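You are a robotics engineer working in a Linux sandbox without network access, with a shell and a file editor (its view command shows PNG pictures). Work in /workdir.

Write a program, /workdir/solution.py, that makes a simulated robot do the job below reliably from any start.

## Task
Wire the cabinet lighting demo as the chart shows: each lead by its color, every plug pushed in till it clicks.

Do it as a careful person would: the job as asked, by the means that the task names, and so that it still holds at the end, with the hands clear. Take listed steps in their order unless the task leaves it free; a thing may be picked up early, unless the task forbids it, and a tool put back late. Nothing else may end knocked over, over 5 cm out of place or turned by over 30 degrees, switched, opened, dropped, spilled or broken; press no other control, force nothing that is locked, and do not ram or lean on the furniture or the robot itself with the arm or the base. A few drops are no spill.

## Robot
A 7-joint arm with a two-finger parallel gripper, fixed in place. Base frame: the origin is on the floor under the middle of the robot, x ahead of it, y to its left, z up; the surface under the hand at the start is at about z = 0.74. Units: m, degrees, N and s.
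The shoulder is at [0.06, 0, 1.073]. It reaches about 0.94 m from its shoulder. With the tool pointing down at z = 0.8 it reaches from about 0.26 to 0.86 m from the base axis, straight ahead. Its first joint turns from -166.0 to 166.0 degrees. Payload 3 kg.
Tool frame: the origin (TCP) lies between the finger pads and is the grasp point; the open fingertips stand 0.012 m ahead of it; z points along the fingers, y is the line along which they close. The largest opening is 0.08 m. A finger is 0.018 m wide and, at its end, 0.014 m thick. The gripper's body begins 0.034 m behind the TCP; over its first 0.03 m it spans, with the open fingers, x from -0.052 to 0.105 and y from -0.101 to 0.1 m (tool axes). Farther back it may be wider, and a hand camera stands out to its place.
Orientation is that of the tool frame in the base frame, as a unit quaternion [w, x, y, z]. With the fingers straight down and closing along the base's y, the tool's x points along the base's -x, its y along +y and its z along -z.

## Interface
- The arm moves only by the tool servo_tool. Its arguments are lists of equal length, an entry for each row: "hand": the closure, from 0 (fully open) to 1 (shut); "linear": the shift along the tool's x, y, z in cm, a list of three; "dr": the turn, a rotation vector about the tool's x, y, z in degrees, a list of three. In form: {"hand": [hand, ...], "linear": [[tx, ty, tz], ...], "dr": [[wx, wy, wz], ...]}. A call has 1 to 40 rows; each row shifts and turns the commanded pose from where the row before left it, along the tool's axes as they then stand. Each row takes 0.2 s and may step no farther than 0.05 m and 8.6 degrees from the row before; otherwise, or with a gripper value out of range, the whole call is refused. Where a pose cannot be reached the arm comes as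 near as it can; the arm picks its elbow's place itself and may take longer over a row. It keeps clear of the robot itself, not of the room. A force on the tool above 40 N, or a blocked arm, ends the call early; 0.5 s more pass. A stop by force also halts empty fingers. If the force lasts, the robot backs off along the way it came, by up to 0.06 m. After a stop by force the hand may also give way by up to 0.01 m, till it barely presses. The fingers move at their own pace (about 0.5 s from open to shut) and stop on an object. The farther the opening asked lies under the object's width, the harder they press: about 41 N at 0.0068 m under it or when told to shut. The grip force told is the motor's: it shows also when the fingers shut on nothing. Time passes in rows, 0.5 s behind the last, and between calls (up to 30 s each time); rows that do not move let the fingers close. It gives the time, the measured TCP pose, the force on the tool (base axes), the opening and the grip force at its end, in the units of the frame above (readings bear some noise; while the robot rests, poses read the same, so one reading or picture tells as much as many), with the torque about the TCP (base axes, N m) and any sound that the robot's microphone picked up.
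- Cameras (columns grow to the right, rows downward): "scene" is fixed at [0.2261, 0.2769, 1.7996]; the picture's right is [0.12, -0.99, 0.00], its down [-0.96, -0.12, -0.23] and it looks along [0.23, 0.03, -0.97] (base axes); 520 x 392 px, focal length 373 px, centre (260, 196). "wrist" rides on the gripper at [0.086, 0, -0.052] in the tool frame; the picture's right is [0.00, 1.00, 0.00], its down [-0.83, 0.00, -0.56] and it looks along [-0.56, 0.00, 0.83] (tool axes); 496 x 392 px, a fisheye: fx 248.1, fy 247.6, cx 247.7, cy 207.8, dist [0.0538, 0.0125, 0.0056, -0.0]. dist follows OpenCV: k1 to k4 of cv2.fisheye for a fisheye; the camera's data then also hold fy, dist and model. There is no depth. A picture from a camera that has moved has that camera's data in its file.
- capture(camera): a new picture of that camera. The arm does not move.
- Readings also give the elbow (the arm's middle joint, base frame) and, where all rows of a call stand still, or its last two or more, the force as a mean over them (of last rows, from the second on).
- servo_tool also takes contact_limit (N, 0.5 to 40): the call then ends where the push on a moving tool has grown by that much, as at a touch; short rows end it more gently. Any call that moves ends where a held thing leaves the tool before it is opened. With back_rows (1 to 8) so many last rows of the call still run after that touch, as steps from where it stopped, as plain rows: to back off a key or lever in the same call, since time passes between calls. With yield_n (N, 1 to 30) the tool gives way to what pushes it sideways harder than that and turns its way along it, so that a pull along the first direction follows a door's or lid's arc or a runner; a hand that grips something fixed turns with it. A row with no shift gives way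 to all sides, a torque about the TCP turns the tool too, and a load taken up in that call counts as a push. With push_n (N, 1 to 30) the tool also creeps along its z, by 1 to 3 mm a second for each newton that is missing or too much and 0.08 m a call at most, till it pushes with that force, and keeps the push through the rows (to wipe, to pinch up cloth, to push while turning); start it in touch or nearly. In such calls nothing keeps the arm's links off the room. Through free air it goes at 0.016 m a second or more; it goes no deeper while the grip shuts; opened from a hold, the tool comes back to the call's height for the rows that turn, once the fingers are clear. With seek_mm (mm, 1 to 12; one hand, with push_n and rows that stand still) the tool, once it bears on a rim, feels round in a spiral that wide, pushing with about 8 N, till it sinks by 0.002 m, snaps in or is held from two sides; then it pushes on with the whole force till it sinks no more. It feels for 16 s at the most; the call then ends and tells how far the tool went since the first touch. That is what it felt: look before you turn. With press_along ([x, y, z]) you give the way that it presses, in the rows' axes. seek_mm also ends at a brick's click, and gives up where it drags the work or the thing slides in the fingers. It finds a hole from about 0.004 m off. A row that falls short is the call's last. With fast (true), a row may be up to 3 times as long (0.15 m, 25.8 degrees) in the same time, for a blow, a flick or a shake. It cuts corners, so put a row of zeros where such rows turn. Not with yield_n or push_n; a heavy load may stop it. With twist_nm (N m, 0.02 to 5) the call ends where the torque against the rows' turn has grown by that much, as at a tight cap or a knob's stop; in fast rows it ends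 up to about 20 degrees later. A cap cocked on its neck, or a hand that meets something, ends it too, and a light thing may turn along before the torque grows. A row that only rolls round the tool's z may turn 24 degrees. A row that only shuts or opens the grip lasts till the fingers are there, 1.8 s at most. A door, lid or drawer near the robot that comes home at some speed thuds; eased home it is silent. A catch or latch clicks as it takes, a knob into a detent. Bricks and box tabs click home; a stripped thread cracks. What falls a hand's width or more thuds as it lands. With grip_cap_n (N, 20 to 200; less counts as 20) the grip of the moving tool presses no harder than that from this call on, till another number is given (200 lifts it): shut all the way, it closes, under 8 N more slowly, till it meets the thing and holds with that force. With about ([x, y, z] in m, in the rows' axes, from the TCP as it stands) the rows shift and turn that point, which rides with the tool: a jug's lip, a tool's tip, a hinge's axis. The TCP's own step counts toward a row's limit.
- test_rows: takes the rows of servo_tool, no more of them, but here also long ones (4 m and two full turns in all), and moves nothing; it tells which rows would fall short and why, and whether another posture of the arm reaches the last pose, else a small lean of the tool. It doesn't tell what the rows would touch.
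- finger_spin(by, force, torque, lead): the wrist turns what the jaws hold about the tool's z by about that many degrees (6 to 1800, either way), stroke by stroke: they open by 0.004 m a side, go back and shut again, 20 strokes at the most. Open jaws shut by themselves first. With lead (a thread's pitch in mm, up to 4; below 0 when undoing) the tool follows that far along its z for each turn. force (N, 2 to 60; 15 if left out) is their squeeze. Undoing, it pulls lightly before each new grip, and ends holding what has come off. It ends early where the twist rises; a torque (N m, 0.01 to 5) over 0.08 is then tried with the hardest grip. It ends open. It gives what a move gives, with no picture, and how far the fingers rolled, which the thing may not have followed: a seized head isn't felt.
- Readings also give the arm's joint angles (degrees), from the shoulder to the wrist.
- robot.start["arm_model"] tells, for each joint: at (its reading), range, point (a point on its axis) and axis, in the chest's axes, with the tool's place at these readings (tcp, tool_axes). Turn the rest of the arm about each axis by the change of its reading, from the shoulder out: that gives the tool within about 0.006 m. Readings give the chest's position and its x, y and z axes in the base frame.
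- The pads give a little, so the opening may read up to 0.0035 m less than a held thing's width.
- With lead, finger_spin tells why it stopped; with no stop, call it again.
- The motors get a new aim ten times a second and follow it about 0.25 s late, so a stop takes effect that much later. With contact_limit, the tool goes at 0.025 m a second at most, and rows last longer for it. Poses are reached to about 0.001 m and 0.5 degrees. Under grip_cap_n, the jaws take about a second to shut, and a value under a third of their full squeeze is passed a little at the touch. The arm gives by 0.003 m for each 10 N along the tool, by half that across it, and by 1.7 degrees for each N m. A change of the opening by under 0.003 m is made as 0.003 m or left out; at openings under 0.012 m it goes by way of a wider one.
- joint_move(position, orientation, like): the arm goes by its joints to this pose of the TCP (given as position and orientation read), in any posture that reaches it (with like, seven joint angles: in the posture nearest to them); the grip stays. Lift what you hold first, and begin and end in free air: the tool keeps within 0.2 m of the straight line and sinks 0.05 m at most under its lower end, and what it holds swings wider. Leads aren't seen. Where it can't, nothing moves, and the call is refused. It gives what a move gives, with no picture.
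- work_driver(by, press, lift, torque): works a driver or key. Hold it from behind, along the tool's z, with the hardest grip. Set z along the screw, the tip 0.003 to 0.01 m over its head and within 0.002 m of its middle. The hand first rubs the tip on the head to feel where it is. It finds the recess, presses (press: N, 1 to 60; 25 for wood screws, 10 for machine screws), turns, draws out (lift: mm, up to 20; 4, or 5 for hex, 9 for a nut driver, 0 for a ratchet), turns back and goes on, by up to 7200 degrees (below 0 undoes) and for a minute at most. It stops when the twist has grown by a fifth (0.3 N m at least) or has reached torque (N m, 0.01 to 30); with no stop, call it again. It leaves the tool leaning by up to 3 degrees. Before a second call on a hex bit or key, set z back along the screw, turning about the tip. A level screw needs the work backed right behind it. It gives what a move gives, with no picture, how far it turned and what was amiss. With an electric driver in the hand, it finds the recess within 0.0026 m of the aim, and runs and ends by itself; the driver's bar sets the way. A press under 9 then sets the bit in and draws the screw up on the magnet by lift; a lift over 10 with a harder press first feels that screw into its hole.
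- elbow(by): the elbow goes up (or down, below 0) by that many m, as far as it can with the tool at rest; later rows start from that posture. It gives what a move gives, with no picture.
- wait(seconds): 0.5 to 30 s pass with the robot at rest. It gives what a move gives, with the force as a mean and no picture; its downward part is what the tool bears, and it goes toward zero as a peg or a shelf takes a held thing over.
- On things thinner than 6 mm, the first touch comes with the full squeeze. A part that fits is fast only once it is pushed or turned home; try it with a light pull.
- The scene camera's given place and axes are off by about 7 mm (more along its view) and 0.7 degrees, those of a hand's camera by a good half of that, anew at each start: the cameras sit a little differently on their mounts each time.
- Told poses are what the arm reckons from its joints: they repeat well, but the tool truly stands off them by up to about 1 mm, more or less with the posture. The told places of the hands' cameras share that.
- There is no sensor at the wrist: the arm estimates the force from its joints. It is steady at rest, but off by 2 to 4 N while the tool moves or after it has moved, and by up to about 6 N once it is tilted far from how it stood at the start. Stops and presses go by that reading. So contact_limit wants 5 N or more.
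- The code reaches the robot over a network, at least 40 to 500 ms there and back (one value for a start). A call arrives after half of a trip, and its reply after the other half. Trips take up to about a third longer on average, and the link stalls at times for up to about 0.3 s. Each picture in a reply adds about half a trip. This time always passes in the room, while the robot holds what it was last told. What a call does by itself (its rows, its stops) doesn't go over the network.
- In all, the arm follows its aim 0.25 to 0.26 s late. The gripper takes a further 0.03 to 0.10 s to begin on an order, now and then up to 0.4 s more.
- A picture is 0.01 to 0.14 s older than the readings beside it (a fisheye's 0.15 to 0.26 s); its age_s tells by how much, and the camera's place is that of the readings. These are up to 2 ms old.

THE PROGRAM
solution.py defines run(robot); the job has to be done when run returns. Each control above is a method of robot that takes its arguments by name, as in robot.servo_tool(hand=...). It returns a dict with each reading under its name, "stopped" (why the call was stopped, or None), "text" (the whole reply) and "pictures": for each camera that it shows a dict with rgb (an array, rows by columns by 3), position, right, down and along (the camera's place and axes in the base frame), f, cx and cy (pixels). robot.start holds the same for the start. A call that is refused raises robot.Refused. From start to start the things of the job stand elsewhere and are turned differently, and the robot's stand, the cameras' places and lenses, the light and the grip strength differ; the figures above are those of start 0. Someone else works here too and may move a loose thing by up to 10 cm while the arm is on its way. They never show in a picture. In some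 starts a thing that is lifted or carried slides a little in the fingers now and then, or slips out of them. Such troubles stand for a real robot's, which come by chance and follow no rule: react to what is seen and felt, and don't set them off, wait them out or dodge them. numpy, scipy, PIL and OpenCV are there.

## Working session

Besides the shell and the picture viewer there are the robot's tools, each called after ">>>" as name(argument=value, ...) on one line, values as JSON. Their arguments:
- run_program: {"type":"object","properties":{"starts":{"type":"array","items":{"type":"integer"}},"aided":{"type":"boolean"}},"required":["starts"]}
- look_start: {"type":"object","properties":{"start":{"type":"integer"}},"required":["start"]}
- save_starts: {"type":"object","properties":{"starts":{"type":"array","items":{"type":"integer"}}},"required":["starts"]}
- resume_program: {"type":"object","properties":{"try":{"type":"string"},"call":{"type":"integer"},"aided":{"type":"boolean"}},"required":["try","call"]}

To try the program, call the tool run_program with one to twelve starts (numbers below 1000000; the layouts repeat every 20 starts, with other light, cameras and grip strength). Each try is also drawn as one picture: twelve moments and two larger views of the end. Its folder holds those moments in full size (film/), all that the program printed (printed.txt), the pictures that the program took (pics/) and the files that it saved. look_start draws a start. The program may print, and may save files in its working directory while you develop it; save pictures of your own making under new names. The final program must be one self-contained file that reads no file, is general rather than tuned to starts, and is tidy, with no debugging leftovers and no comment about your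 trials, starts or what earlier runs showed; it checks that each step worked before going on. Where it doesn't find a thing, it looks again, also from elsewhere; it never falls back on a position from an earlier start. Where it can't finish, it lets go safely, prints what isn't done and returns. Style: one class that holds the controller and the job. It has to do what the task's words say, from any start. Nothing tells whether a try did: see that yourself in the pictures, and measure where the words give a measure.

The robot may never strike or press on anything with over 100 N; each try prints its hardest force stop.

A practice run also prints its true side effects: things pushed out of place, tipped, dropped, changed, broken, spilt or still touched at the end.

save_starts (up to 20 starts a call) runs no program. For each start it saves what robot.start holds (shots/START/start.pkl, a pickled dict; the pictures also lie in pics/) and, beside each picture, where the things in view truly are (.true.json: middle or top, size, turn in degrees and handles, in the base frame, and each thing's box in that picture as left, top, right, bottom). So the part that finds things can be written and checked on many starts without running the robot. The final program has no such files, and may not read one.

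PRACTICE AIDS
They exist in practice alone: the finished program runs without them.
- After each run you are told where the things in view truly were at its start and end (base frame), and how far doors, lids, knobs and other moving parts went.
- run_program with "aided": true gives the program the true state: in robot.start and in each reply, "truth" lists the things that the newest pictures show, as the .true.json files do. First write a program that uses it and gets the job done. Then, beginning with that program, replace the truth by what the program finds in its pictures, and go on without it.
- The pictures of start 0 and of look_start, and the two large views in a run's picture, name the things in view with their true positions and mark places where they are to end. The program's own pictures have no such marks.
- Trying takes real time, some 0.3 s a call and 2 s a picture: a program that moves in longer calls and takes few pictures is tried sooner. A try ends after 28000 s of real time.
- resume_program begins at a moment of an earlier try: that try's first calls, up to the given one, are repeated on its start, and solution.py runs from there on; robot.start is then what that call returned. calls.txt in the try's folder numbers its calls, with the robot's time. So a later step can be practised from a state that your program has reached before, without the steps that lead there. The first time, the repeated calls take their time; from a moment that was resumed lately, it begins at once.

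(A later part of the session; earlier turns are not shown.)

```bash
cd /workdir; ls; wc -l src/*; cat build.sh; cat src/60_job.py
```

```text
__pycache__
build.sh
dev
pics
runs
shots
solution.py
src
start0
  159 src/00_head.py
  146 src/10_arm.py
   79 src/20_eyes.py
  171 src/30_row.py
  129 src/40_plugs.py
   57 src/50_cords.py
  509 src/60_job.py
    4 src/90_tail.py
 1254 total
#!/bin/bash
# usage: build.sh [dev tail file]
cd /workdir
if [ -n "$1" ]; then cat src/[0-8]*.py dev/dbg.py $1 > solution.py; else cat src/*.py > solution.py; fi
cat src/[0-8]*.py > dev/core.py
python3 -m py_compile solution.py
    # ---------------------------------------------------------------- finding the leads

    def free_sockets(self, colour):
        return [k for k in range(12) if self.wanted[k] == colour and k not in self.plugged]

    def span(self, colour):
        """The s of the lead's two sockets."""
        return [SOCKET_S[k] for k in range(12) if self.wanted[k] == colour]

    def loose_s(self, colour):
        return sorted(self.local(point)[0] for point in self.loose[colour])

    def look_down(self, point, height=0.15):
        """A picture from above that shows the point and the cord behind it."""
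        s, n, _ = self.local(point)
        self.travel(*self.first_pose(
            [(self.world((s, min(n + 0.005, -0.03) - back, height)), self.hand_axes(self.heading(0), tilt))
             for back in (0, 0.025, 0.05, 0.09) for tilt in (-12, 0, 10, 20)], room=0.02))
        view = self.look()
        view.aim = point
        return view

    def scan(self, shift=0.0, n=-0.13):
        """Looks along the whole table and notes where the loose plugs lie."""
        places = np.linspace(0.06, 0.76, 4) + shift
        if self.local(self.position)[0] > places.mean():
            places = places[::-1]
        views = [self.look_down(self.world((s, n, 0)), 0.18) for s in places]
        for colour in HUES:
            count = len(self.free_sockets(colour))
            plugs = [plug for view in views if count for plug in self.loose_plugs(view, colour)]
            self.loose[colour], self.lies_under[colour] = [], set()
            for plug in sorted(plugs, key=lambda plug: -plug.fit - plug.score):
                if len(self.loose[colour]) < count and self.distance(plug.centre, self.loose[colour]) > 0.018:
                    nearest = min(views, key=lambda view: np.linalg.norm(view.aim - plug.centre))
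                    self.loose[colour].append(plug.centre)
                    self.lies_under[colour].update(self.study(nearest, colour, plug).covers)

    def find_lead(self, colour):
        """The lead's loose plugs from left to right, seen afresh, and the picture."""
        count = len(self.free_sockets(colour))
        for search in (None, (0, -0.13), (0.05, -0.2), (-0.08, -0.08)):
            if search:
                self.scan(*search)
            if self.loose[colour]:
                view = self.look_down(np.mean(self.loose[colour], 0))
                plugs = sorted(self.loose_plugs(view, colour), key=lambda plug: -plug.fit - plug.score)[:count]
                if len(plugs) == count or (plugs and search):
                    self.loose[colour] = [plug.centre for plug in plugs]
                    return sorted(plugs, key=lambda plug: self.local(plug.centre)[0]), view
        raise Trouble(f"no loose {colour} plug is to be seen")

    def close_look(self, colour, plug, behind=0.0):
        """Studies a plug in a new picture from above it, or from that far behind it."""
        view = self.look_down(plug.centre - behind * plug.axes[:, 0])
        for other in self.loose_plugs(view, colour):
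            if np.linalg.norm(other.centre - plug.centre) < 0.02:
                return self.study(view, colour, other)
        raise Trouble(f"the {colour} plug is no longer where it lay")

    # ---------------------------------------------------------------- moving a plug

    def grasp_pose(self, plug, tilt, back=0.005, swivel=0, lift=0.0018):
        """The tool's pose for a grasp that far behind the body's middle, the fingertips lift above its underside."""
        ahead = self.unit(plug.axes[:, 0] * (1, 1, 0))
        axes = self.hand_axes(self.turn(np.radians(swivel) * UP) @ ahead, tilt)
        position = plug.centre - back * ahead
        rest = max(plug.centre[2] - BODY[2], self.origin[2])
        position[2] = rest + lift - 0.012 * axes[2, 2] + 0.009 * abs(axes[2, 0])
        return position, axes

    def can_lower(self, pose, opening):
        position, axes = pose
        return (abs(self.bearing(-axes[:, 0])) < 85
                and min(self.clearance(position + h * UP, axes, opening) for h in (0, 0.025, 0.05)) > 0.004
                and all(self.posture(position + h * UP, axes) is not None for h in (0, 0.05)))

    def hold_of(self, plug, position, axes, tilt):
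        """The plug's pose in the tool frame once the fingers, at this pose, have centred and squared it."""
        return SimpleNamespace(centre=(plug.centre - position) @ axes * (1, 0, 1),
                               axes=self.hand_axes(np.array([1.0, 0, 0]), tilt).T)

    def can_plug(self, held, socket, spare):
        """Whether the hand leans clear of the device, and the arm reaches that far past home, with the plug so held."""
        position, axes = self.line_up(held, socket, -spare)
        tilt = np.degrees(np.arcsin(axes[:, 2] @ self.row[:, 1]))
        least = (12 if SOCKET_S[socket] > DEVICES[-1, 0, 0] else 1) + 600 * spare
        return least < tilt < 36 and self.posture(position, axes) is not None

    def plan_grasp(self, end, socket):
        """The best grasp that is free, in reach and lets the hand get to the socket; None if there is none."""
        plans = []
        for (rank, tilt), back in product(enumerate((15, 20, 10, 25, 5)), (0.005, 0.009, 0.002, 0.013)):
            held = self.hold_of(end.plug, *self.grasp_pose(end.plug, tilt, back), tilt)
            if socket is not None and not self.can_plug(held, socket, 0.006):
                continue
            tight = socket is not None and not self.can_plug(held, socket, 0.01)
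            for gap, swivel in product((0.026, 0.019), (0, -12, 12, -25, 25)):
                pose, opening = self.grasp_pose(end.plug, tilt, back, swivel), gap + 0.0004 * abs(swivel)
                clutter = self.clutter(end, pose, opening)
                cost = (clutter / 6 + 0.3 * rank + 200 * abs(back - 0.005) + 1.5 * (gap < 0.02) + abs(swivel) / 8
                        + 2 * tight)
                plans.append(SimpleNamespace(cost=cost, clutter=clutter, pose=pose, tilt=tilt, back=back,
                                             swivel=swivel, opening=opening))
        return next((plan for plan in sorted(plans, key=lambda plan: plan.cost)
                     if self.can_lower(plan.pose, plan.opening)), None)

    def shut_at(self, position, axes, short):
        """Lowers the fingers to a pose, or to within short of it, and shuts them; if they catch, they open wider."""
        for wider in (0.008, None):
            if self.slide(position + 0.014 * UP, axes, step=0.005, contact_limit=7):
                self.slide(position, axes, step=0.0015, contact_limit=5)
            if self.position[2] < position[2] + short:
                return self.grip(0)
            self.slide(position + 0.025 * UP, axes, step=0.005)
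            if wider and self.clearance(position, axes, self.opening + wider) > 0.003:
                self.grip(self.opening + wider)
        self.blocked.append(position)
        raise Trouble("the fingers met something on their way down")

    def grasp(self, end, plan, loose=True):
        """Takes hold of the plug, after a second look if it is loose; gives its pose in the tool frame."""
        self.grip(plan.opening)
        self.travel(plan.pose[0] + 0.05 * UP, plan.pose[1])
        plug = end.plug
        if loose:
            plug = self.fit_plug([end.view, self.look()], end.colour, plug, (0.004, 0.004, 0.003, 0.05, 0.08, 0.15))
        if plug.fit < 0.3:
            raise Trouble(f"the {end.colour} plug is no longer where it lay")
        position, axes = self.grasp_pose(plug, plan.tilt, plan.back, plan.swivel)
        self.shut_at(position, axes, 0.004)
        if not 0.0095 < self.width < (0.0125 if loose else 0.017):
            self.blocked.append(position)
            raise Trouble(f"the fingers did not get the {end.colour} plug by its sides")
        return self.hold_of(plug, self.position, self.axes, plan.tilt)

    def pick(self, end, plan):
        """Lifts the plug, after drawing its nose out from under any cord; gives its pose in the tool frame."""
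        held = self.grasp(end, plan)
        back = self.position - 0.035 * end.plug.axes[:, 0] + 0.002 * UP
        if end.nose_covered and self.can_lower((back, self.axes), self.width):
            self.slide(back, step=0.005, contact_limit=CORD_PULL)
        if not self.slide(self.position + 0.042 * UP, step=0.005, contact_limit=CORD_PULL):
            raise Trouble(f"the {end.colour} plug did not come up")
        self.tries[end.colour].clear()
        return held

    def tool_for(self, held, centre, ahead):
        """The tool's pose that puts the held plug there."""
        axes = self.plug_at(centre, ahead).axes @ held.axes.T
        return centre - axes @ held.centre, axes

    def lay_aside(self, end, plan, s):
        """Lays the plug on a free spot near s, pointing at the devices."""
        self.shifts[end.colour] += 1
        spots = []
        for shift, n in product(np.arange(-0.02, 0.021, 0.01), np.arange(-0.16, -0.06, 0.01)):
            plug = self.plug_at(self.world((s + shift, n, BODY[2])), self.heading(0))
            pose = self.grasp_pose(plug, plan.tilt)
            spots.append((self.clutter(end, pose, 0.034) / 6 + 50 * abs(shift) + 30 * abs(n + 0.1), plug, pose))
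        spots.sort(key=lambda spot: spot[0])
        plug = next((plug for _, plug, pose in spots if self.can_lower(pose, 0.026)), None)
        if plug is None:
            raise Trouble("there is no spot to lay the plug")
        position, axes = self.tool_for(self.pick(end, plan), plug.centre, plug.axes[:, 0])
        self.carry(position + 0.04 * UP, axes)
        self.slide(position + 0.001 * UP, step=0.004, contact_limit=6)
        self.let_go()
        self.note_move(end, plug.centre)

    def note_move(self, end, place=None):
        """Notes that the plug now lies at that place, or is no longer loose."""
        others = [point for point in self.loose[end.colour] if np.linalg.norm(point - end.plug.centre) > 0.02]
        self.loose[end.colour] = others + ([] if place is None else [place])
        self.blocked, self.put_off = [], {}

    def cord_grasps(self, end):
        """For points along the cord: their number, the cord's way there and a grasp that is in reach."""
        for k in range(4, len(end.cord) - 2, 2):
            spot, ahead = end.cord[k], self.unit(end.cord[k - 2] - end.cord[k + 2])
            if self.local(spot)[1] < TABLE_FRONT + 0.015:
                return
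            piece = self.plug_at(spot, ahead if abs(self.bearing(ahead)) < 90 else -ahead)
            for swivel in (0, -20, 20, -40, 40):
                pose, opening = self.grasp_pose(piece, 0, 0, swivel, 0.001), 0.016 + 0.0002 * abs(swivel)
                if self.can_lower(pose, opening):
                    cost = self.clutter(end, pose, opening, tread=1) / 3 + 0.12 * k + abs(swivel) / 20
                    yield k, ahead, SimpleNamespace(cost=cost, pose=pose, opening=opening, swivel=swivel)
                    break

    def snag(self, end, s):
        """How far behind the plug's nose its cord runs under a lead that it would wind round on its way to s, or 0."""
        low, high = sorted((self.local(end.plug.centre)[0], s))

        def winds(name):
            fixed = [SOCKET_S[k] for k in self.plugged if self.wanted[k] == name]
            leaves_loop = len(fixed) == 2 and not min(fixed) < s < max(fixed)
            return leaves_loop or any(low - 0.01 < place < high + 0.01 for place in fixed + self.loose_s(name))

        return max((behind for name, behind in end.covers.items() if winds(name)), default=0)

    def plan_tow(self, end, s):
        """Where to take the cord and how to pull it so that the plug comes to lie free; None if there is no way."""
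        fixed = [self.sockets[k] - 0.035 * self.row[:, 1] for k in self.plugged if self.wanted[k] == end.colour]
        snag, tows = self.snag(end, s), []
        for (k, ahead, grasp), angle, far in product(self.cord_grasps(end), range(-60, 61, 20),
                                                     np.arange(0.03, 0.155, 0.015)):
            pull, length = -far * self.turn(np.radians(angle) * UP) @ ahead, BODY[0] + (k + 1) * CORD_STEP
            taut = (end.cord[k] + pull - end.plug.centre) * (1, 1, 0)
            gone = np.linalg.norm(taut) - length
            plug = self.plug_at(end.plug.centre + gone * self.unit(taut), -self.unit(taut))
            slack = all(np.linalg.norm(end.cord[k] + pull - point) < LEAD_LENGTH - length - 0.06 for point in fixed)
            if slack and gone > 0.025 and TABLE_FRONT + 0.035 < self.local(plug.centre)[1] < -0.06:
                under = snag - gone * (length > snag)
                cost = (grasp.cost + 20 * far + 100 * (far - gone) + abs(angle) / 40
                        + (under > 0) * min(6 + 250 * under, TANGLE) + (self.bearing(plug.axes[:, 0]) / 45) ** 2
                        + self.clutter(end, self.grasp_pose(plug, 15, back=0), 0.03) / 6)
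                steer = self.turn(np.radians(angle - grasp.swivel) * (k < 10) * UP)
                tows.append(SimpleNamespace(cost=cost, pose=grasp.pose, opening=grasp.opening, plug=plug,
                                            goal=(grasp.pose[0] + pull + 0.003 * UP, steer @ grasp.pose[1])))
        return next((tow for tow in sorted(tows, key=lambda tow: tow.cost)
                     if self.can_lower(tow.goal, tow.opening)
                     and any(self.can_lower(self.grasp_pose(tow.plug, 15, swivel=swivel), 0.04)
                             for swivel in (0, -25, 25))), None)

    def tow(self, end, plan):
        """Draws a plug out from under other cords by its own."""
        self.tries[end.colour]["tow"] += 1
        position, axes = plan.pose
        self.grip(plan.opening)
        self.travel(position + 0.04 * UP, axes)
        self.shut_at(position, axes, 0.0015 if self.setbacks[end.colour] < 4 else 0.004)
        if not 0.0004 < self.width < 0.005:
            self.blocked.append(position)
            raise Trouble(f"the fingers did not get the {end.colour} cord")
        self.slide(position + 0.003 * UP, axes, step=0.002)
        self.slide(*plan.goal, step=0.005, contact_limit=CORD_PULL)
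        self.let_go()
        self.note_move(end, plan.plug.centre)

    def plan_rake(self, end):
        """Where the shut fingers go down behind a plug that lies along the devices, to rake it away from them."""
        along = self.unit(end.plug.axes[:, 0] * (1, 1, 0))
        behind = np.sign(self.bearing(along)) * np.cross(along, UP)
        far = self.local(end.plug.centre)[1] + 0.14
        if abs(self.bearing(behind)) > 50 or far < 0.02:
            return None
        rakes = []
        for back in (0.014, 0.007, 0.021, 0.028, 0):
            spot = self.plug_at(end.plug.centre - back * along + 0.02 * behind, behind)
            pose = self.grasp_pose(spot, 15, back=0, lift=0.004)
            pull = -(far + 0.005) * self.unit(behind + self.row[:, 1])
            rakes.append(SimpleNamespace(cost=12 + 100 * abs(back - 0.014) + self.clutter(end, pose, 0) / 12,
                                         pose=pose, pull=pull, goal=(pose[0] + pull, pose[1])))
        return next((rake for rake in sorted(rakes, key=lambda rake: rake.cost)
                     if self.can_lower(rake.pose, 0) and self.can_lower(rake.goal, 0)), None)

    def rake(self, end, plan):
        """Draws a plug away from the devices with the shut fingers."""
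        self.tries[end.colour]["rake"] += 1
        self.grip(0)
        self.travel(plan.pose[0] + 0.04 * UP, plan.pose[1])
        self.shut_at(*plan.pose, 0.004)
        self.slide(self.position + plan.pull + 0.001 * UP, step=0.003, contact_limit=5)
        self.withdraw()
        self.note_move(end, end.plug.centre + plan.pull)

    def let_go(self):
        """Sets down what the fingers hold, unless it is in a socket, and takes the hand away."""
        s, n, h = self.local(self.position)
        if self.opening == 0 and self.width > 0.0004 and h > 0.022 and n < -0.034:
            self.slide(self.world((s, min(n, -0.1), h)), step=0.005, contact_limit=CORD_PULL)
            self.slide(self.position - (h - 0.017) * UP, step=0.004, contact_limit=6)
        self.withdraw()

    def withdraw(self):
        """Opens the fingers and takes the hand up, and back as far as it takes to be clear of the devices."""
        self.grip(self.opening or self.width + 0.013)
        rise = max(0.075 - self.local(self.position)[2], 0)
        for back in np.arange(0, 0.09, 0.01):
            position = self.position + self.row @ (0, -back, rise)
            if self.clearance(position, self.axes, self.opening) > 0.015:
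                break
        self.slide(position, step=0.01)

    # ---------------------------------------------------------------- plugging it in

    def check_hold(self, colour, held):
        """Measures how the plug now sits in the fingers."""
        view = self.look()
        if self.width < 0.009:
            raise Trouble(f"the {colour} plug slipped out of the fingers")
        guess = SimpleNamespace(centre=self.position + self.axes @ held.centre, axes=self.axes @ held.axes)
        plug = self.fit_plug([view], colour, guess, (0.001, 0.001, 0.002, 0.01, 0.06, 0.01), held=True)
        return SimpleNamespace(centre=(plug.centre - self.position) @ self.axes, axes=self.axes.T @ plug.axes)

    def line_up(self, held, socket, gap):
        """The tool's pose that puts the held plug on the socket's axis, that far from home."""
        return self.tool_for(held, self.seated(socket).centre - gap * self.row[:, 1], self.row[:, 1])

    def push(self, far):
        """Pushes the held plug straight on by that much, or till it bears hard."""
        self.slide(self.position + (far + 0.007) * self.row[:, 1], step=0.0008, contact_limit=PUSH)

    def seek(self, wide):
        """Feels for the hole with the pin, in a spiral that many millimetres wide, and pushes."""
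        self.servo(np.zeros((3, 3)), np.zeros((3, 3)), push_n=PUSH, seek_mm=wide,
                   press_along=(self.axes.T @ self.row[:, 1]).tolist())

    def draw_out(self):
        """Takes the held plug straight back out of its socket."""
        n = self.local(self.position)[1]
        self.slide(self.position - (n + 0.043) * self.row[:, 1], step=0.003, contact_limit=PUSH)
        self.popped = False

    def insert(self, colour, held, socket):
        """Sets the pin into the socket and pushes till it clicks; a plug that jams is drawn out and set anew."""
        for wide in (0, 4, 7):
            self.slide(*self.line_up(held, socket, 0.025), step=0.005, contact_limit=CORD_PULL)
            held, clicks = self.check_hold(colour, held), self.clicks
            if not self.can_plug(held, socket, 0):
                raise Trouble(f"the {colour} plug sits too askew in the fingers")
            home, axes = self.line_up(held, socket, 0)

            def gap():
                return (home - self.position) @ self.row[:, 1]

            self.slide(home - 0.014 * self.row[:, 1], axes, step=0.003, contact_limit=CORD_PULL)
            if not wide:
                self.slide(home - 0.005 * self.row[:, 1], axes, step=0.001, contact_limit=7)
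            if gap() > 0.008:
                self.seek(wide or 3)
            if self.clicks == clicks and gap() < 0.008:
                self.push(gap())
            if self.clicks > clicks:
                return self.release(socket)
            self.draw_out()
        raise Trouble(f"the {colour} plug did not click in {SOCKET_NAMES[socket]}")

    def plug_in(self, end, plan, socket):
        """Takes a loose plug to its socket and pushes it home."""
        held = self.pick(end, plan)
        position, axes = self.line_up(held, socket, 0.035)
        self.carry(position + 0.018 * UP, axes)
        self.insert(end.colour, held, socket)
        self.note_move(end)

    def seating(self, socket):
        """Looks at a socket: the plug that stands in it, with how far it is out, and the picture."""
        view = self.look_down(self.sockets[socket] - 0.05 * self.row[:, 1], 0.12)
        home, into = self.seated(socket).centre, self.row[:, 1]
        plugs = [self.fit_plug([view], self.wanted[socket], self.plug_at(home - out * into, into),
                               (0.004, 0.001, 0.0005, 0.05, 0.05, 0.1)) for out in (0, 0.004, 0.008)]
        plug = max(plugs, key=lambda plug: plug.fit)
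        plug.out = (home - plug.centre) @ into
        return plug if plug.fit > 0.35 and plug.out < 0.011 else None, view

    def reseat(self, colour, socket):
        """Looks whether a plug sticks in the socket; if so, pushes it home, or else puts it in anew."""
        plug, view = self.seating(socket)
        self.doubtful.remove(socket)
        if plug is None:
            self.clicked.discard(socket)
            return
        end = self.study(view, colour, plug)
        plan = self.plan_grasp(end, socket)
        if plan is None:
            raise Trouble(f"the {colour} plug can't be taken in {SOCKET_NAMES[socket]}")
        held, clicks = self.grasp(end, plan, loose=False), self.clicks
        self.push(plug.out)
        if self.clicks > clicks or (socket in self.clicked and plug.out < 0.004):
            return self.release(socket)
        self.draw_out()
        self.insert(colour, held, socket)

    def release(self, socket):
        """Lets go of a plug that has clicked, and makes sure of it."""
        self.plugged.add(socket)
        self.clicked.add(socket)
        self.withdraw()
        self.confirm(socket)

    def confirm(self, socket):
        """Looks whether a plug is home and stands no farther out than it did; if not, it is due again."""
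        plug, _ = self.seating(socket)
        if plug is not None and plug.out < self.deepest[socket] + 0.0008 * (1 + self.pushes[socket]):
            self.deepest[socket] = min(self.deepest[socket], plug.out)
        else:
            self.plugged.remove(socket)
            self.doubtful.add(socket)
            self.pushes[socket] += 1

    def inspect(self):
        """Looks at each plug that has clicked, to see that it is still home."""
        self.popped = False
        for socket in sorted(self.plugged, reverse=bool(self.local(self.position)[0] > 0.4)):
            self.confirm(socket)

    # ---------------------------------------------------------------- the job

    def elbow_room(self, colour, plug):
        """How far the nearest loose plug of another lead is."""
        return self.distance(plug.centre, [point for name in HUES if name != colour for point in self.loose[name]])

    def next_moves(self, colour, plugs):
        """Moves that don't twist the lead, the most pressing first: a plug, its socket or None, and its new s."""
        sockets = self.free_sockets(colour)
        if len(plugs) == 1:
            socket = min(sockets, key=lambda k: np.linalg.norm(self.sockets[k] - plugs[0].centre))
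            return [(plugs[0], socket, SOCKET_S[socket])]
        (left, right), (a, b) = (self.local(plug.centre)[0] for plug in plugs), SOCKET_S[sockets]
        drag = [np.linalg.norm(plugs[1 - k].centre - self.seated(sockets[k]).centre) for k in (0, 1)]
        ends = [k for k, untwisted in enumerate((a < right - 0.02, b > left + 0.02)) if untwisted]
        easy = sorted((k for k in ends if drag[k] < SLACK),
                      key=lambda k: min(self.elbow_room(colour, plugs[k]), 0.08) + drag[k] / 10)
        if easy or len(ends) == 2 or self.shifts[colour] >= 3:
            return [(plugs[k], sockets[k], (a, b)[k]) for k in easy or [min(ends, key=drag.__getitem__)]]
        if a >= right - 0.02:
            k, s = (1, min(a + 0.07, left + SLACK)) if right - left < 0.16 else (0, right - 0.06)
        else:
            k, s = (0, max(b - 0.07, right - SLACK)) if right - left < 0.16 else (1, left + 0.06)
        return [(plugs[k], None, s)]

    def next_lead(self):
        """The lead to work on: one that is begun, else the one whose loop will trap the fewest loose plugs."""
        def cost(colour):
            a, b = self.span(colour)
            trapped = sum(0.3 if a < SOCKET_S[socket] < b else 1 for name in HUES if name != colour
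                          for s, socket in zip(self.loose_s(name), self.free_sockets(name)) if a - 0.02 < s < b + 0.02)
            begun = len(self.free_sockets(colour)) == 1 or self.shifts[colour] > 0
            waits = sum(bool(self.free_sockets(name)) and colour not in self.lies_under[name]
                        for name in self.lies_under[colour])
            turn = self.setbacks[colour] // 2 + (colour in self.put_off)
            return turn, self.put_off.get(colour, 0), not begun, waits, trapped / (b - a)

        return min((colour for colour in HUES if self.free_sockets(colour)), key=cost, default=None)

    def plan_steps(self, end, socket, s):
        """What can be done with a plug, with the cost of each: to plug it in, to lay it aside, or first to free it."""
        plan, steps = self.plan_grasp(end, socket), []
        if plan is None and socket is not None:
            plan, socket, s = self.plan_grasp(end, None), None, self.local(end.plug.centre)[0]
        if plan:
            step = partial(self.lay_aside, end, plan, s) if socket is None else partial(self.plug_in, end, plan, socket)
            steps.append((plan.clutter / 5 + TANGLE * (self.snag(end, s) > 0), step))
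        if not steps or steps[0][0] > EASY:
            whole = end if len(end.cord) > 33 else self.close_look(end.colour, end.plug, 0.06)
            ways = {self.tow: self.plan_tow(whole, s),
                    self.rake: None if plan and plan.clutter < 60 else self.plan_rake(end)}
            steps += [(way.cost + 4 * self.tries[end.colour][step.__name__] ** 2, partial(step, end, way))
                      for step, way in ways.items() if way]
        return steps

    def work_on(self, colour):
        """One step on a lead, unless another lead had better be got out of its way first."""
        for socket in self.doubtful.intersection(self.free_sockets(colour)):
            return self.reseat(colour, socket)
        plugs, view = self.find_lead(colour)
        steps = []
        for plug, socket, s in self.next_moves(colour, plugs):
            if all(cost > EASY for cost, _ in steps):
                in_full_view = np.linalg.norm((plug.centre - view.aim)[:2]) < 0.06
                end = self.study(view, colour, plug) if in_full_view else self.close_look(colour, plug)
                steps += self.plan_steps(end, socket, s)
        if not steps:
            raise Trouble(f"the {colour} plug can't be taken where it lies")
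        cost, step = min(steps, key=lambda step: step[0])
        if cost > 25 and colour not in self.put_off and self.elbow_room(colour, end.plug) < 0.06:
            self.put_off[colour] = cost
            if self.next_lead() != colour:
                return
        step()

    def wire(self):
        """Works step by step till a last look at each socket shows its plug home."""
        self.scan()
        for _ in range(MOST_STEPS):
            colour = self.next_lead()
            try:
                if colour is None or self.popped:
                    self.inspect()
                    if len(self.plugged) == 12:
                        return
                else:
                    self.work_on(colour)
            except (Trouble, self.robot.Refused) as trouble:
                print(f"Trying again: {trouble}.")
                self.setbacks[colour] += 1
                self.doubtful.update(self.free_sockets(colour))
                self.let_go()
        raise Trouble("it took too many tries")

    def stand_back(self):
        self.travel(*self.first_pose([(self.world((0.42, n, 0.28)), self.hand_axes(self.heading(0), 10))
                                      for n in (-0.16, -0.12, -0.2)]))

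    def run(self):
        try:
            self.find_row()
            self.read_chart()
            self.survey()
            self.wire()
            self.stand_back()
            print("All twelve plugs clicked in as the chart shows and are still home.")
        except (Trouble, self.robot.Refused) as trouble:
            missing = [name for k, name in enumerate(SOCKET_NAMES) if k not in self.plugged]
            print(f"Stopped: {trouble}. Not done: {', '.join(missing) or 'the last check'}.")
            if self.origin is not None:
                self.let_go()
```

```bash
cd /workdir; cat src/00_head.py src/10_arm.py src/90_tail.py
```

```text
"""Wires the cabinet lighting demo: six leads, twelve plugs, each pushed in till it clicks.

Places are given in the base frame, or in the frame of the row of devices: s runs along the
row from the driver's left end, n into the devices from their fronts, h up from the table.
A plug's frame has its origin in the middle of the body, x toward the pin and z up.
"""
from collections import Counter
from functools import partial
from itertools import product
from types import SimpleNamespace

import cv2
import numpy as np
from scipy.optimize import least_squares
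from scipy.spatial.transform import Rotation

UP = np.array([0.0, 0.0, 1.0])
TABLE_Z = 0.74
TABLE_FRONT = -0.26

# The demo: driver, sensor, dimmer, splitter and lights, as (least, most) corners in s, n, h.
DEVICES = np.array([[(0.000, 0, 0), (0.100, 0.06, 0.07)], [(0.135, 0, 0), (0.195, 0.06, 0.07)],
                    [(0.230, 0, 0), (0.380, 0.06, 0.07)], [(0.417, 0, 0), (0.605, 0.06, 0.07)],
                    [(0.641, 0, 0), (0.831, 0.11, 0.08)]])
CABINET = np.array([(0.641, 0.011, 0.0), (0.831, 0.11, 0.24)])
CHART_ROOM = np.array([(-0.1, 0.065, 0.0), (0.85, 0.5, 0.34)])
SOCKET_S = np.array([0.070, 0.165, 0.258, 0.305, 0.352, 0.444, 0.488, 0.532, 0.576, 0.680, 0.735, 0.790])
SOCKET_H = 0.030
SOCKET_NAMES = ("driver OUT", "sensor OUT", "dimmer DOOR", "dimmer IN", "dimmer OUT", "splitter IN",
                "splitter A", "splitter B", "splitter C", "lights SPOT", "lights SHELF", "lights PLINTH")

# The leads: hue ranges in degrees, and the plug's measures.
HUES = {"red": (-25, 13), "orange": (13, 37), "yellow": (37, 66), "green": (100, 152),
        "blue": (195, 243), "purple": (250, 305)}
WOOD_HUE = 42  # The cabinet's; a plug that is seen at a glancing angle mirrors it.
BODY = np.array([0.014, 0.006, 0.006])
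EDGE_RADIUS = 0.0015
LEAD_LENGTH = 0.4
CORD_STEP = 0.004
SLACK = 0.2  # How far a plug may be taken from its partner without dragging it along.
CORD_PULL = 9
PUSH = 22
MOST_STEPS = 140
EASY = 8  # A plan that costs no more is carried out without a search for a better one.
TANGLE = 24  # What it adds to the cost of a plan if one lead gets wound round another.

# The hand without its fingers, as boxes in the tool frame.
HAND = np.array([[(-0.021, -0.103, -0.06), (0.021, 0.103, -0.033)],
                 [(-0.032, -0.103, -0.145), (0.032, 0.103, -0.06)],
                 [(-0.053, -0.017, -0.088), (-0.030, 0.017, -0.049)],
                 [(0.076, -0.013, -0.080), (0.098, 0.013, -0.045)],
                 [(0.098, -0.013, -0.080), (0.110, 0.013, -0.058)],
                 [(-0.046, -0.046, -0.29), (0.046, 0.046, -0.10)]])


class Trouble(Exception):
    """A step did not go as it should."""


class Wiring:
    """The arm's controller, its eyes and the job."""

    def __init__(self, robot):
        self.robot = robot
        self.clicks, self.popped = 0, False
        self.take(robot.start)
        model, chest = robot.start["arm_model"], np.array(robot.start["chest position"])
        self.joint_zero = np.radians(model["at"])
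        self.joint_range = np.radians(model["range"])
        self.joint_points = np.array(model["point"]) + chest
        self.joint_axes = self.unit(np.array(model["axis"]))
        self.tcp_zero = np.array(model["tcp"]) + chest
        self.axes_zero = Rotation.from_matrix(np.array(model["tool_axes"]).T).as_matrix()
        self.hand_points = np.vstack([self.box_edges(*box) for box in HAND])
        self.opening = self.width
        self.mount = np.zeros(6)
        self.white = np.ones(3)
        self.origin, self.row = None, None
        self.sockets = None
        self.wanted = None
        self.plugged, self.doubtful, self.clicked = set(), set(), set()
        self.deepest = np.full(12, 0.0006)
        self.loose = {colour: [] for colour in HUES}
        self.lies_under, self.put_off = {}, {}
        self.blocked = []
        self.shifts, self.pushes, self.setbacks = Counter(), Counter(), Counter()
        self.tries = {colour: Counter() for colour in HUES}

    # ---------------------------------------------------------------- geometry

    @staticmethod
    def unit(v):
        return v / np.maximum(np.linalg.norm(v, axis=-1, keepdims=True), 1e-12)

    @staticmethod
    def distance(point, others):
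        return min((np.linalg.norm(point - other) for other in others), default=np.inf)

    @staticmethod
    def turn(rotvec):
        return Rotation.from_rotvec(rotvec).as_matrix()

    @staticmethod
    def rotvec(matrix):
        return Rotation.from_matrix(matrix).as_rotvec()

    @staticmethod
    def box_edges(low, high, step=0.01):
        """Points along the twelve edges of a box."""
        points = []
        for axis in range(3):
            line = np.linspace(low[axis], high[axis], int((high[axis] - low[axis]) / step) + 2)
            points += product(*[line if k == axis else (low[k], high[k]) for k in range(3)])
        return np.unique(np.array(points), axis=0)

    def set_row(self, origin, heading):
        ahead = np.array([np.cos(heading), np.sin(heading), 0.0])
        self.origin = np.array(origin, float)
        self.row = np.array([np.cross(ahead, UP), ahead, UP]).T

    def world(self, place):
        return self.origin + np.asarray(place, float) @ self.row.T

    def local(self, point):
        return (np.asarray(point, float) - self.origin) @ self.row

    def heading(self, degrees):
        """The level direction that many degrees to the left of straight into the devices."""
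        return self.turn(np.radians(degrees) * UP) @ self.row[:, 1]

    def bearing(self, direction):
        s, n, _ = direction @ self.row
        return np.degrees(np.arctan2(-s, n))

    def hand_axes(self, ahead, tilt):
        """Tool axes with the camera behind and the fingers swung by tilt degrees toward ahead."""
        sin, cos = np.sin(np.radians(tilt)), np.cos(np.radians(tilt))
        side = self.unit(np.cross(UP, ahead))
        above = np.cross(ahead, side)
        return np.array([-cos * ahead - sin * above, side, sin * ahead - cos * above]).T

    @staticmethod
    def finger_boxes(opening):
        boxes = []
        for inner, outer, back, front in ((0, 0.015, -0.012, 0.012), (0.008, 0.028, -0.034, -0.010)):
            inner, outer = opening / 2 + inner, opening / 2 + outer
            boxes += [((-0.0095, inner, back), (0.0095, outer, front)),
                      ((-0.0095, -outer, back), (0.0095, -inner, front))]
        return boxes

    def clearance(self, position, axes, opening):
        """The least distance from the hand to the devices and the plugs that are in."""
        fingers = [self.box_edges(*box) for box in self.finger_boxes(opening)]
        points = self.local(position + np.vstack([self.hand_points] + fingers) @ axes.T)
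        plugs = [np.array([(-0.007, -0.04, 0), (0.007, 0, 0.037)]) + (SOCKET_S[k], 0, 0) for k in self.plugged]
        boxes = np.array([*DEVICES, CABINET, CHART_ROOM, *plugs])
        gaps = np.maximum(boxes[:, None, 0] - points, points - boxes[:, None, 1])
        return np.linalg.norm(np.maximum(gaps, 0), axis=-1).min()

    # ---------------------------------------------------------------- the arm

    def forward(self, joints):
        """The tool's position, its axes and the Jacobian at these joint angles."""
        axes, shift = np.eye(3), np.zeros(3)
        points, spins = [], []
        turns = self.turn(self.joint_axes * (joints - self.joint_zero)[:, None])
        for point, axis, turn in zip(self.joint_points, self.joint_axes, turns):
            points.append(axes @ point + shift)
            spins.append(axes @ axis)
            shift = shift + axes @ (point - turn @ point)
            axes = axes @ turn
        position = axes @ self.tcp_zero + shift
        jacobian = np.vstack([np.cross(spins, position - np.array(points)).T, np.array(spins).T])
        return position, axes @ self.axes_zero, jacobian

    def solve(self, position, axes, joints, ease=False):
        """Joint angles for a pose, from a guess; with ease, the elbow also seeks its best place."""
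        low, high = self.joint_range.T
        for _ in range(60):
            at, frame, jacobian = self.forward(joints)
            error = np.r_[position - at, self.rotvec(axes @ frame.T)]
            step = jacobian.T @ np.linalg.solve(jacobian @ jacobian.T + 1e-4 * np.eye(6), error)
            if ease:
                pull = -joints * (0, 0, 1, 0, 1, 0, 0)
                pull += 4 * (np.maximum(low + 0.4 - joints, 0) - np.maximum(joints - high + 0.4, 0))
                free = np.linalg.svd(jacobian)[2][-1]
                step += 0.4 * free * (free @ pull)
            joints = np.clip(joints + step * min(1, 0.3 / (np.abs(step).max() + 1e-9)), low, high)
            if np.abs(step).max() < 1e-3:
                break
        return joints if np.linalg.norm(error) < 2e-3 else None

    def margin(self, joints):
        """Degrees to the nearest end of a joint; the elbow ends where the arm is stretched."""
        low, high = self.joint_range.T
        return np.degrees(min((joints - low).min(), (high - joints).min(), joints[3] - 0.45))

    def posture(self, position, axes):
        """An easy posture for a pose, or None if it is out of comfortable reach."""
        azimuth = np.arctan2(position[1], position[0] - self.joint_points[0, 0])
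        twist = (np.arctan2(axes[0, 1], -axes[1, 1]) + 2 * np.pi - azimuth) % (2 * np.pi) - np.pi
        joints = self.solve(position, axes, np.array([azimuth, 0.4, 0, 2.0, 0, 0.4, -twist]), ease=True)
        return joints if joints is not None and self.margin(joints) > 6 else None

    def take(self, reply):
        w, x, y, z = reply["orientation"]
        self.position = np.array(reply["position"])
        self.axes = Rotation.from_quat([x, y, z, w]).as_matrix()
        self.joints = np.radians(reply["joint angles"])
        self.width = reply["grip_width"]
        self.clicks += any(sound in str(reply.get("heard")) for sound in ("snap", "click"))
        self.popped |= "pop" in str(reply.get("heard"))
        return reply

    def between(self, start, end, share):
        return (start[0] + share * (end[0] - start[0]),
                start[1] @ self.turn(share * self.rotvec(start[1].T @ end[1])))

    def servo(self, shifts, turns, **options):
        closure = float(np.clip(1 - self.opening / 0.08, 0, 1))
        return self.take(self.robot.servo_tool(
            hand=[closure] * len(shifts), linear=(100 * np.array(shifts, float)).tolist(),
            dr=np.degrees(np.array(turns, float)).tolist(), **options))

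    def slide(self, position, axes=None, step=0.02, **options):
        """Moves the tool on a straight line; tells whether it got there without a stop."""
        axes = self.axes if axes is None else axes
        shift, turn = self.axes.T @ (position - self.position), self.rotvec(self.axes.T @ axes)
        rows = int(np.clip(np.ceil(max(np.linalg.norm(shift) / step, np.linalg.norm(turn) / 0.08)), 1, 39))
        shifts = [self.turn(-turn * k / rows) @ shift / rows for k in range(rows)]
        reply = self.servo(shifts + [np.zeros(3)], [turn / rows] * rows + [np.zeros(3)], **options)
        return not reply["stopped"] and np.linalg.norm(self.position - position) < 0.006

    def grip(self, opening):
        """Sets the fingers; if they graze the table and stop, the hand goes a little higher and they go on."""
        self.opening = opening
        if self.servo(np.zeros((2, 3)), np.zeros((2, 3)))["stopped"]:
            self.slide(self.position + 0.0007 * UP)
            self.servo(np.zeros((2, 3)), np.zeros((2, 3)))

    def swing(self, position, axes, joints, stray):
        """Goes to a posture by joint moves, so short that the tool stays near the straight line."""
        start, end, first = self.forward(self.joints)[:2], (position, axes), self.joints
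        for parts in (1, 2, 3, 4, 6, 8, 12):
            poses = [self.between(start, end, k / parts) for k in range(1, parts + 1)]
            path = [first] + [self.solve(*pose, first + (joints - first) * (k + 1) / parts)
                              for k, pose in enumerate(poses)]
            if any(q is None for q in path):
                continue
            off = 0
            for k in range(parts):
                at, frame, _ = self.forward((path[k] + path[k + 1]) / 2)
                due, due_frame = self.between(start, end, (k + 0.5) / parts)
                off = max(off, np.linalg.norm(at - due) + 0.1 * np.linalg.norm(self.rotvec(frame.T @ due_frame)))
            if off < stray:
                break
        else:
            raise Trouble("the arm finds no way there")
        for (at, frame), like in zip(poses, path[1:]):
            x, y, z, w = Rotation.from_matrix(frame).as_quat().tolist()
            reply = self.take(self.robot.joint_move(position=at.tolist(), orientation=[w, x, y, z],
                                                    like=np.degrees(like).tolist()))
            if reply["stopped"]:
                raise Trouble("the arm was stopped on its way")

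    def route(self, position, axes):
        """Poses that lead the hand there on straight lines, round the devices where they are in the way."""
        start, end = (self.position, self.axes), (position, axes)
        for back, lift in ((0, 0), (0.04, 0.01), (0.08, 0.02), (0.04, 0.08), (0.14, 0.08), (0.08, 0.25)):
            middle = self.between(start, end, 0.5)
            middle = (middle[0] + self.row @ (0, -back, lift), middle[1])
            room = [self.clearance(*self.between(*leg, share), self.opening)
                    for leg in ((start, middle), (middle, end)) for share in np.linspace(0, 1, 8)]
            if min(room) >= min(0.015, 0.7 * room[0], 0.7 * room[-1]) and self.posture(*middle) is not None:
                return [middle, end] if back else [end], np.median(room)
        raise Trouble("the hand finds no free way")

    def travel(self, position, axes):
        """Takes the empty hand to a pose in free air."""
        if self.posture(position, axes) is None:
            raise Trouble("a pose is out of reach")
        poses, room = self.route(position, axes)
        low = min(self.position[2], position[2]) - self.origin[2] - 0.04
        for pose in poses:
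            self.swing(*pose, self.posture(*pose), np.clip(min(room, low) / 3, 0.004, 0.03))

    def carry(self, position, axes):
        """Takes a held thing to a pose, stopping if its cord catches; the elbow is set right on the way."""
        for end in self.route(position, axes)[0]:
            start = (self.position, self.axes)
            way = max(np.linalg.norm(end[0] - start[0]) / 0.09, np.linalg.norm(self.rotvec(start[1].T @ end[1])) / 0.35)
            for share in np.linspace(0, 1, int(way) + 2)[1:]:
                if not self.slide(*self.between(start, end, share), step=0.005, contact_limit=CORD_PULL):
                    raise Trouble("the plug was stopped on its way")
                easy = self.posture(self.position, self.axes)
                if easy is not None and np.abs(easy - self.joints).max() > 0.35:
                    self.swing(self.position, self.axes, easy, 0.003)

    def first_pose(self, poses, room=0.012):
        """The first of these poses that is free and in reach."""
        for pose in poses:
            if self.clearance(*pose, self.opening) > room and self.posture(*pose) is not None:
                return pose
        raise Trouble("there is no place to look from")



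def run(robot):
    Wiring(robot).run()
```

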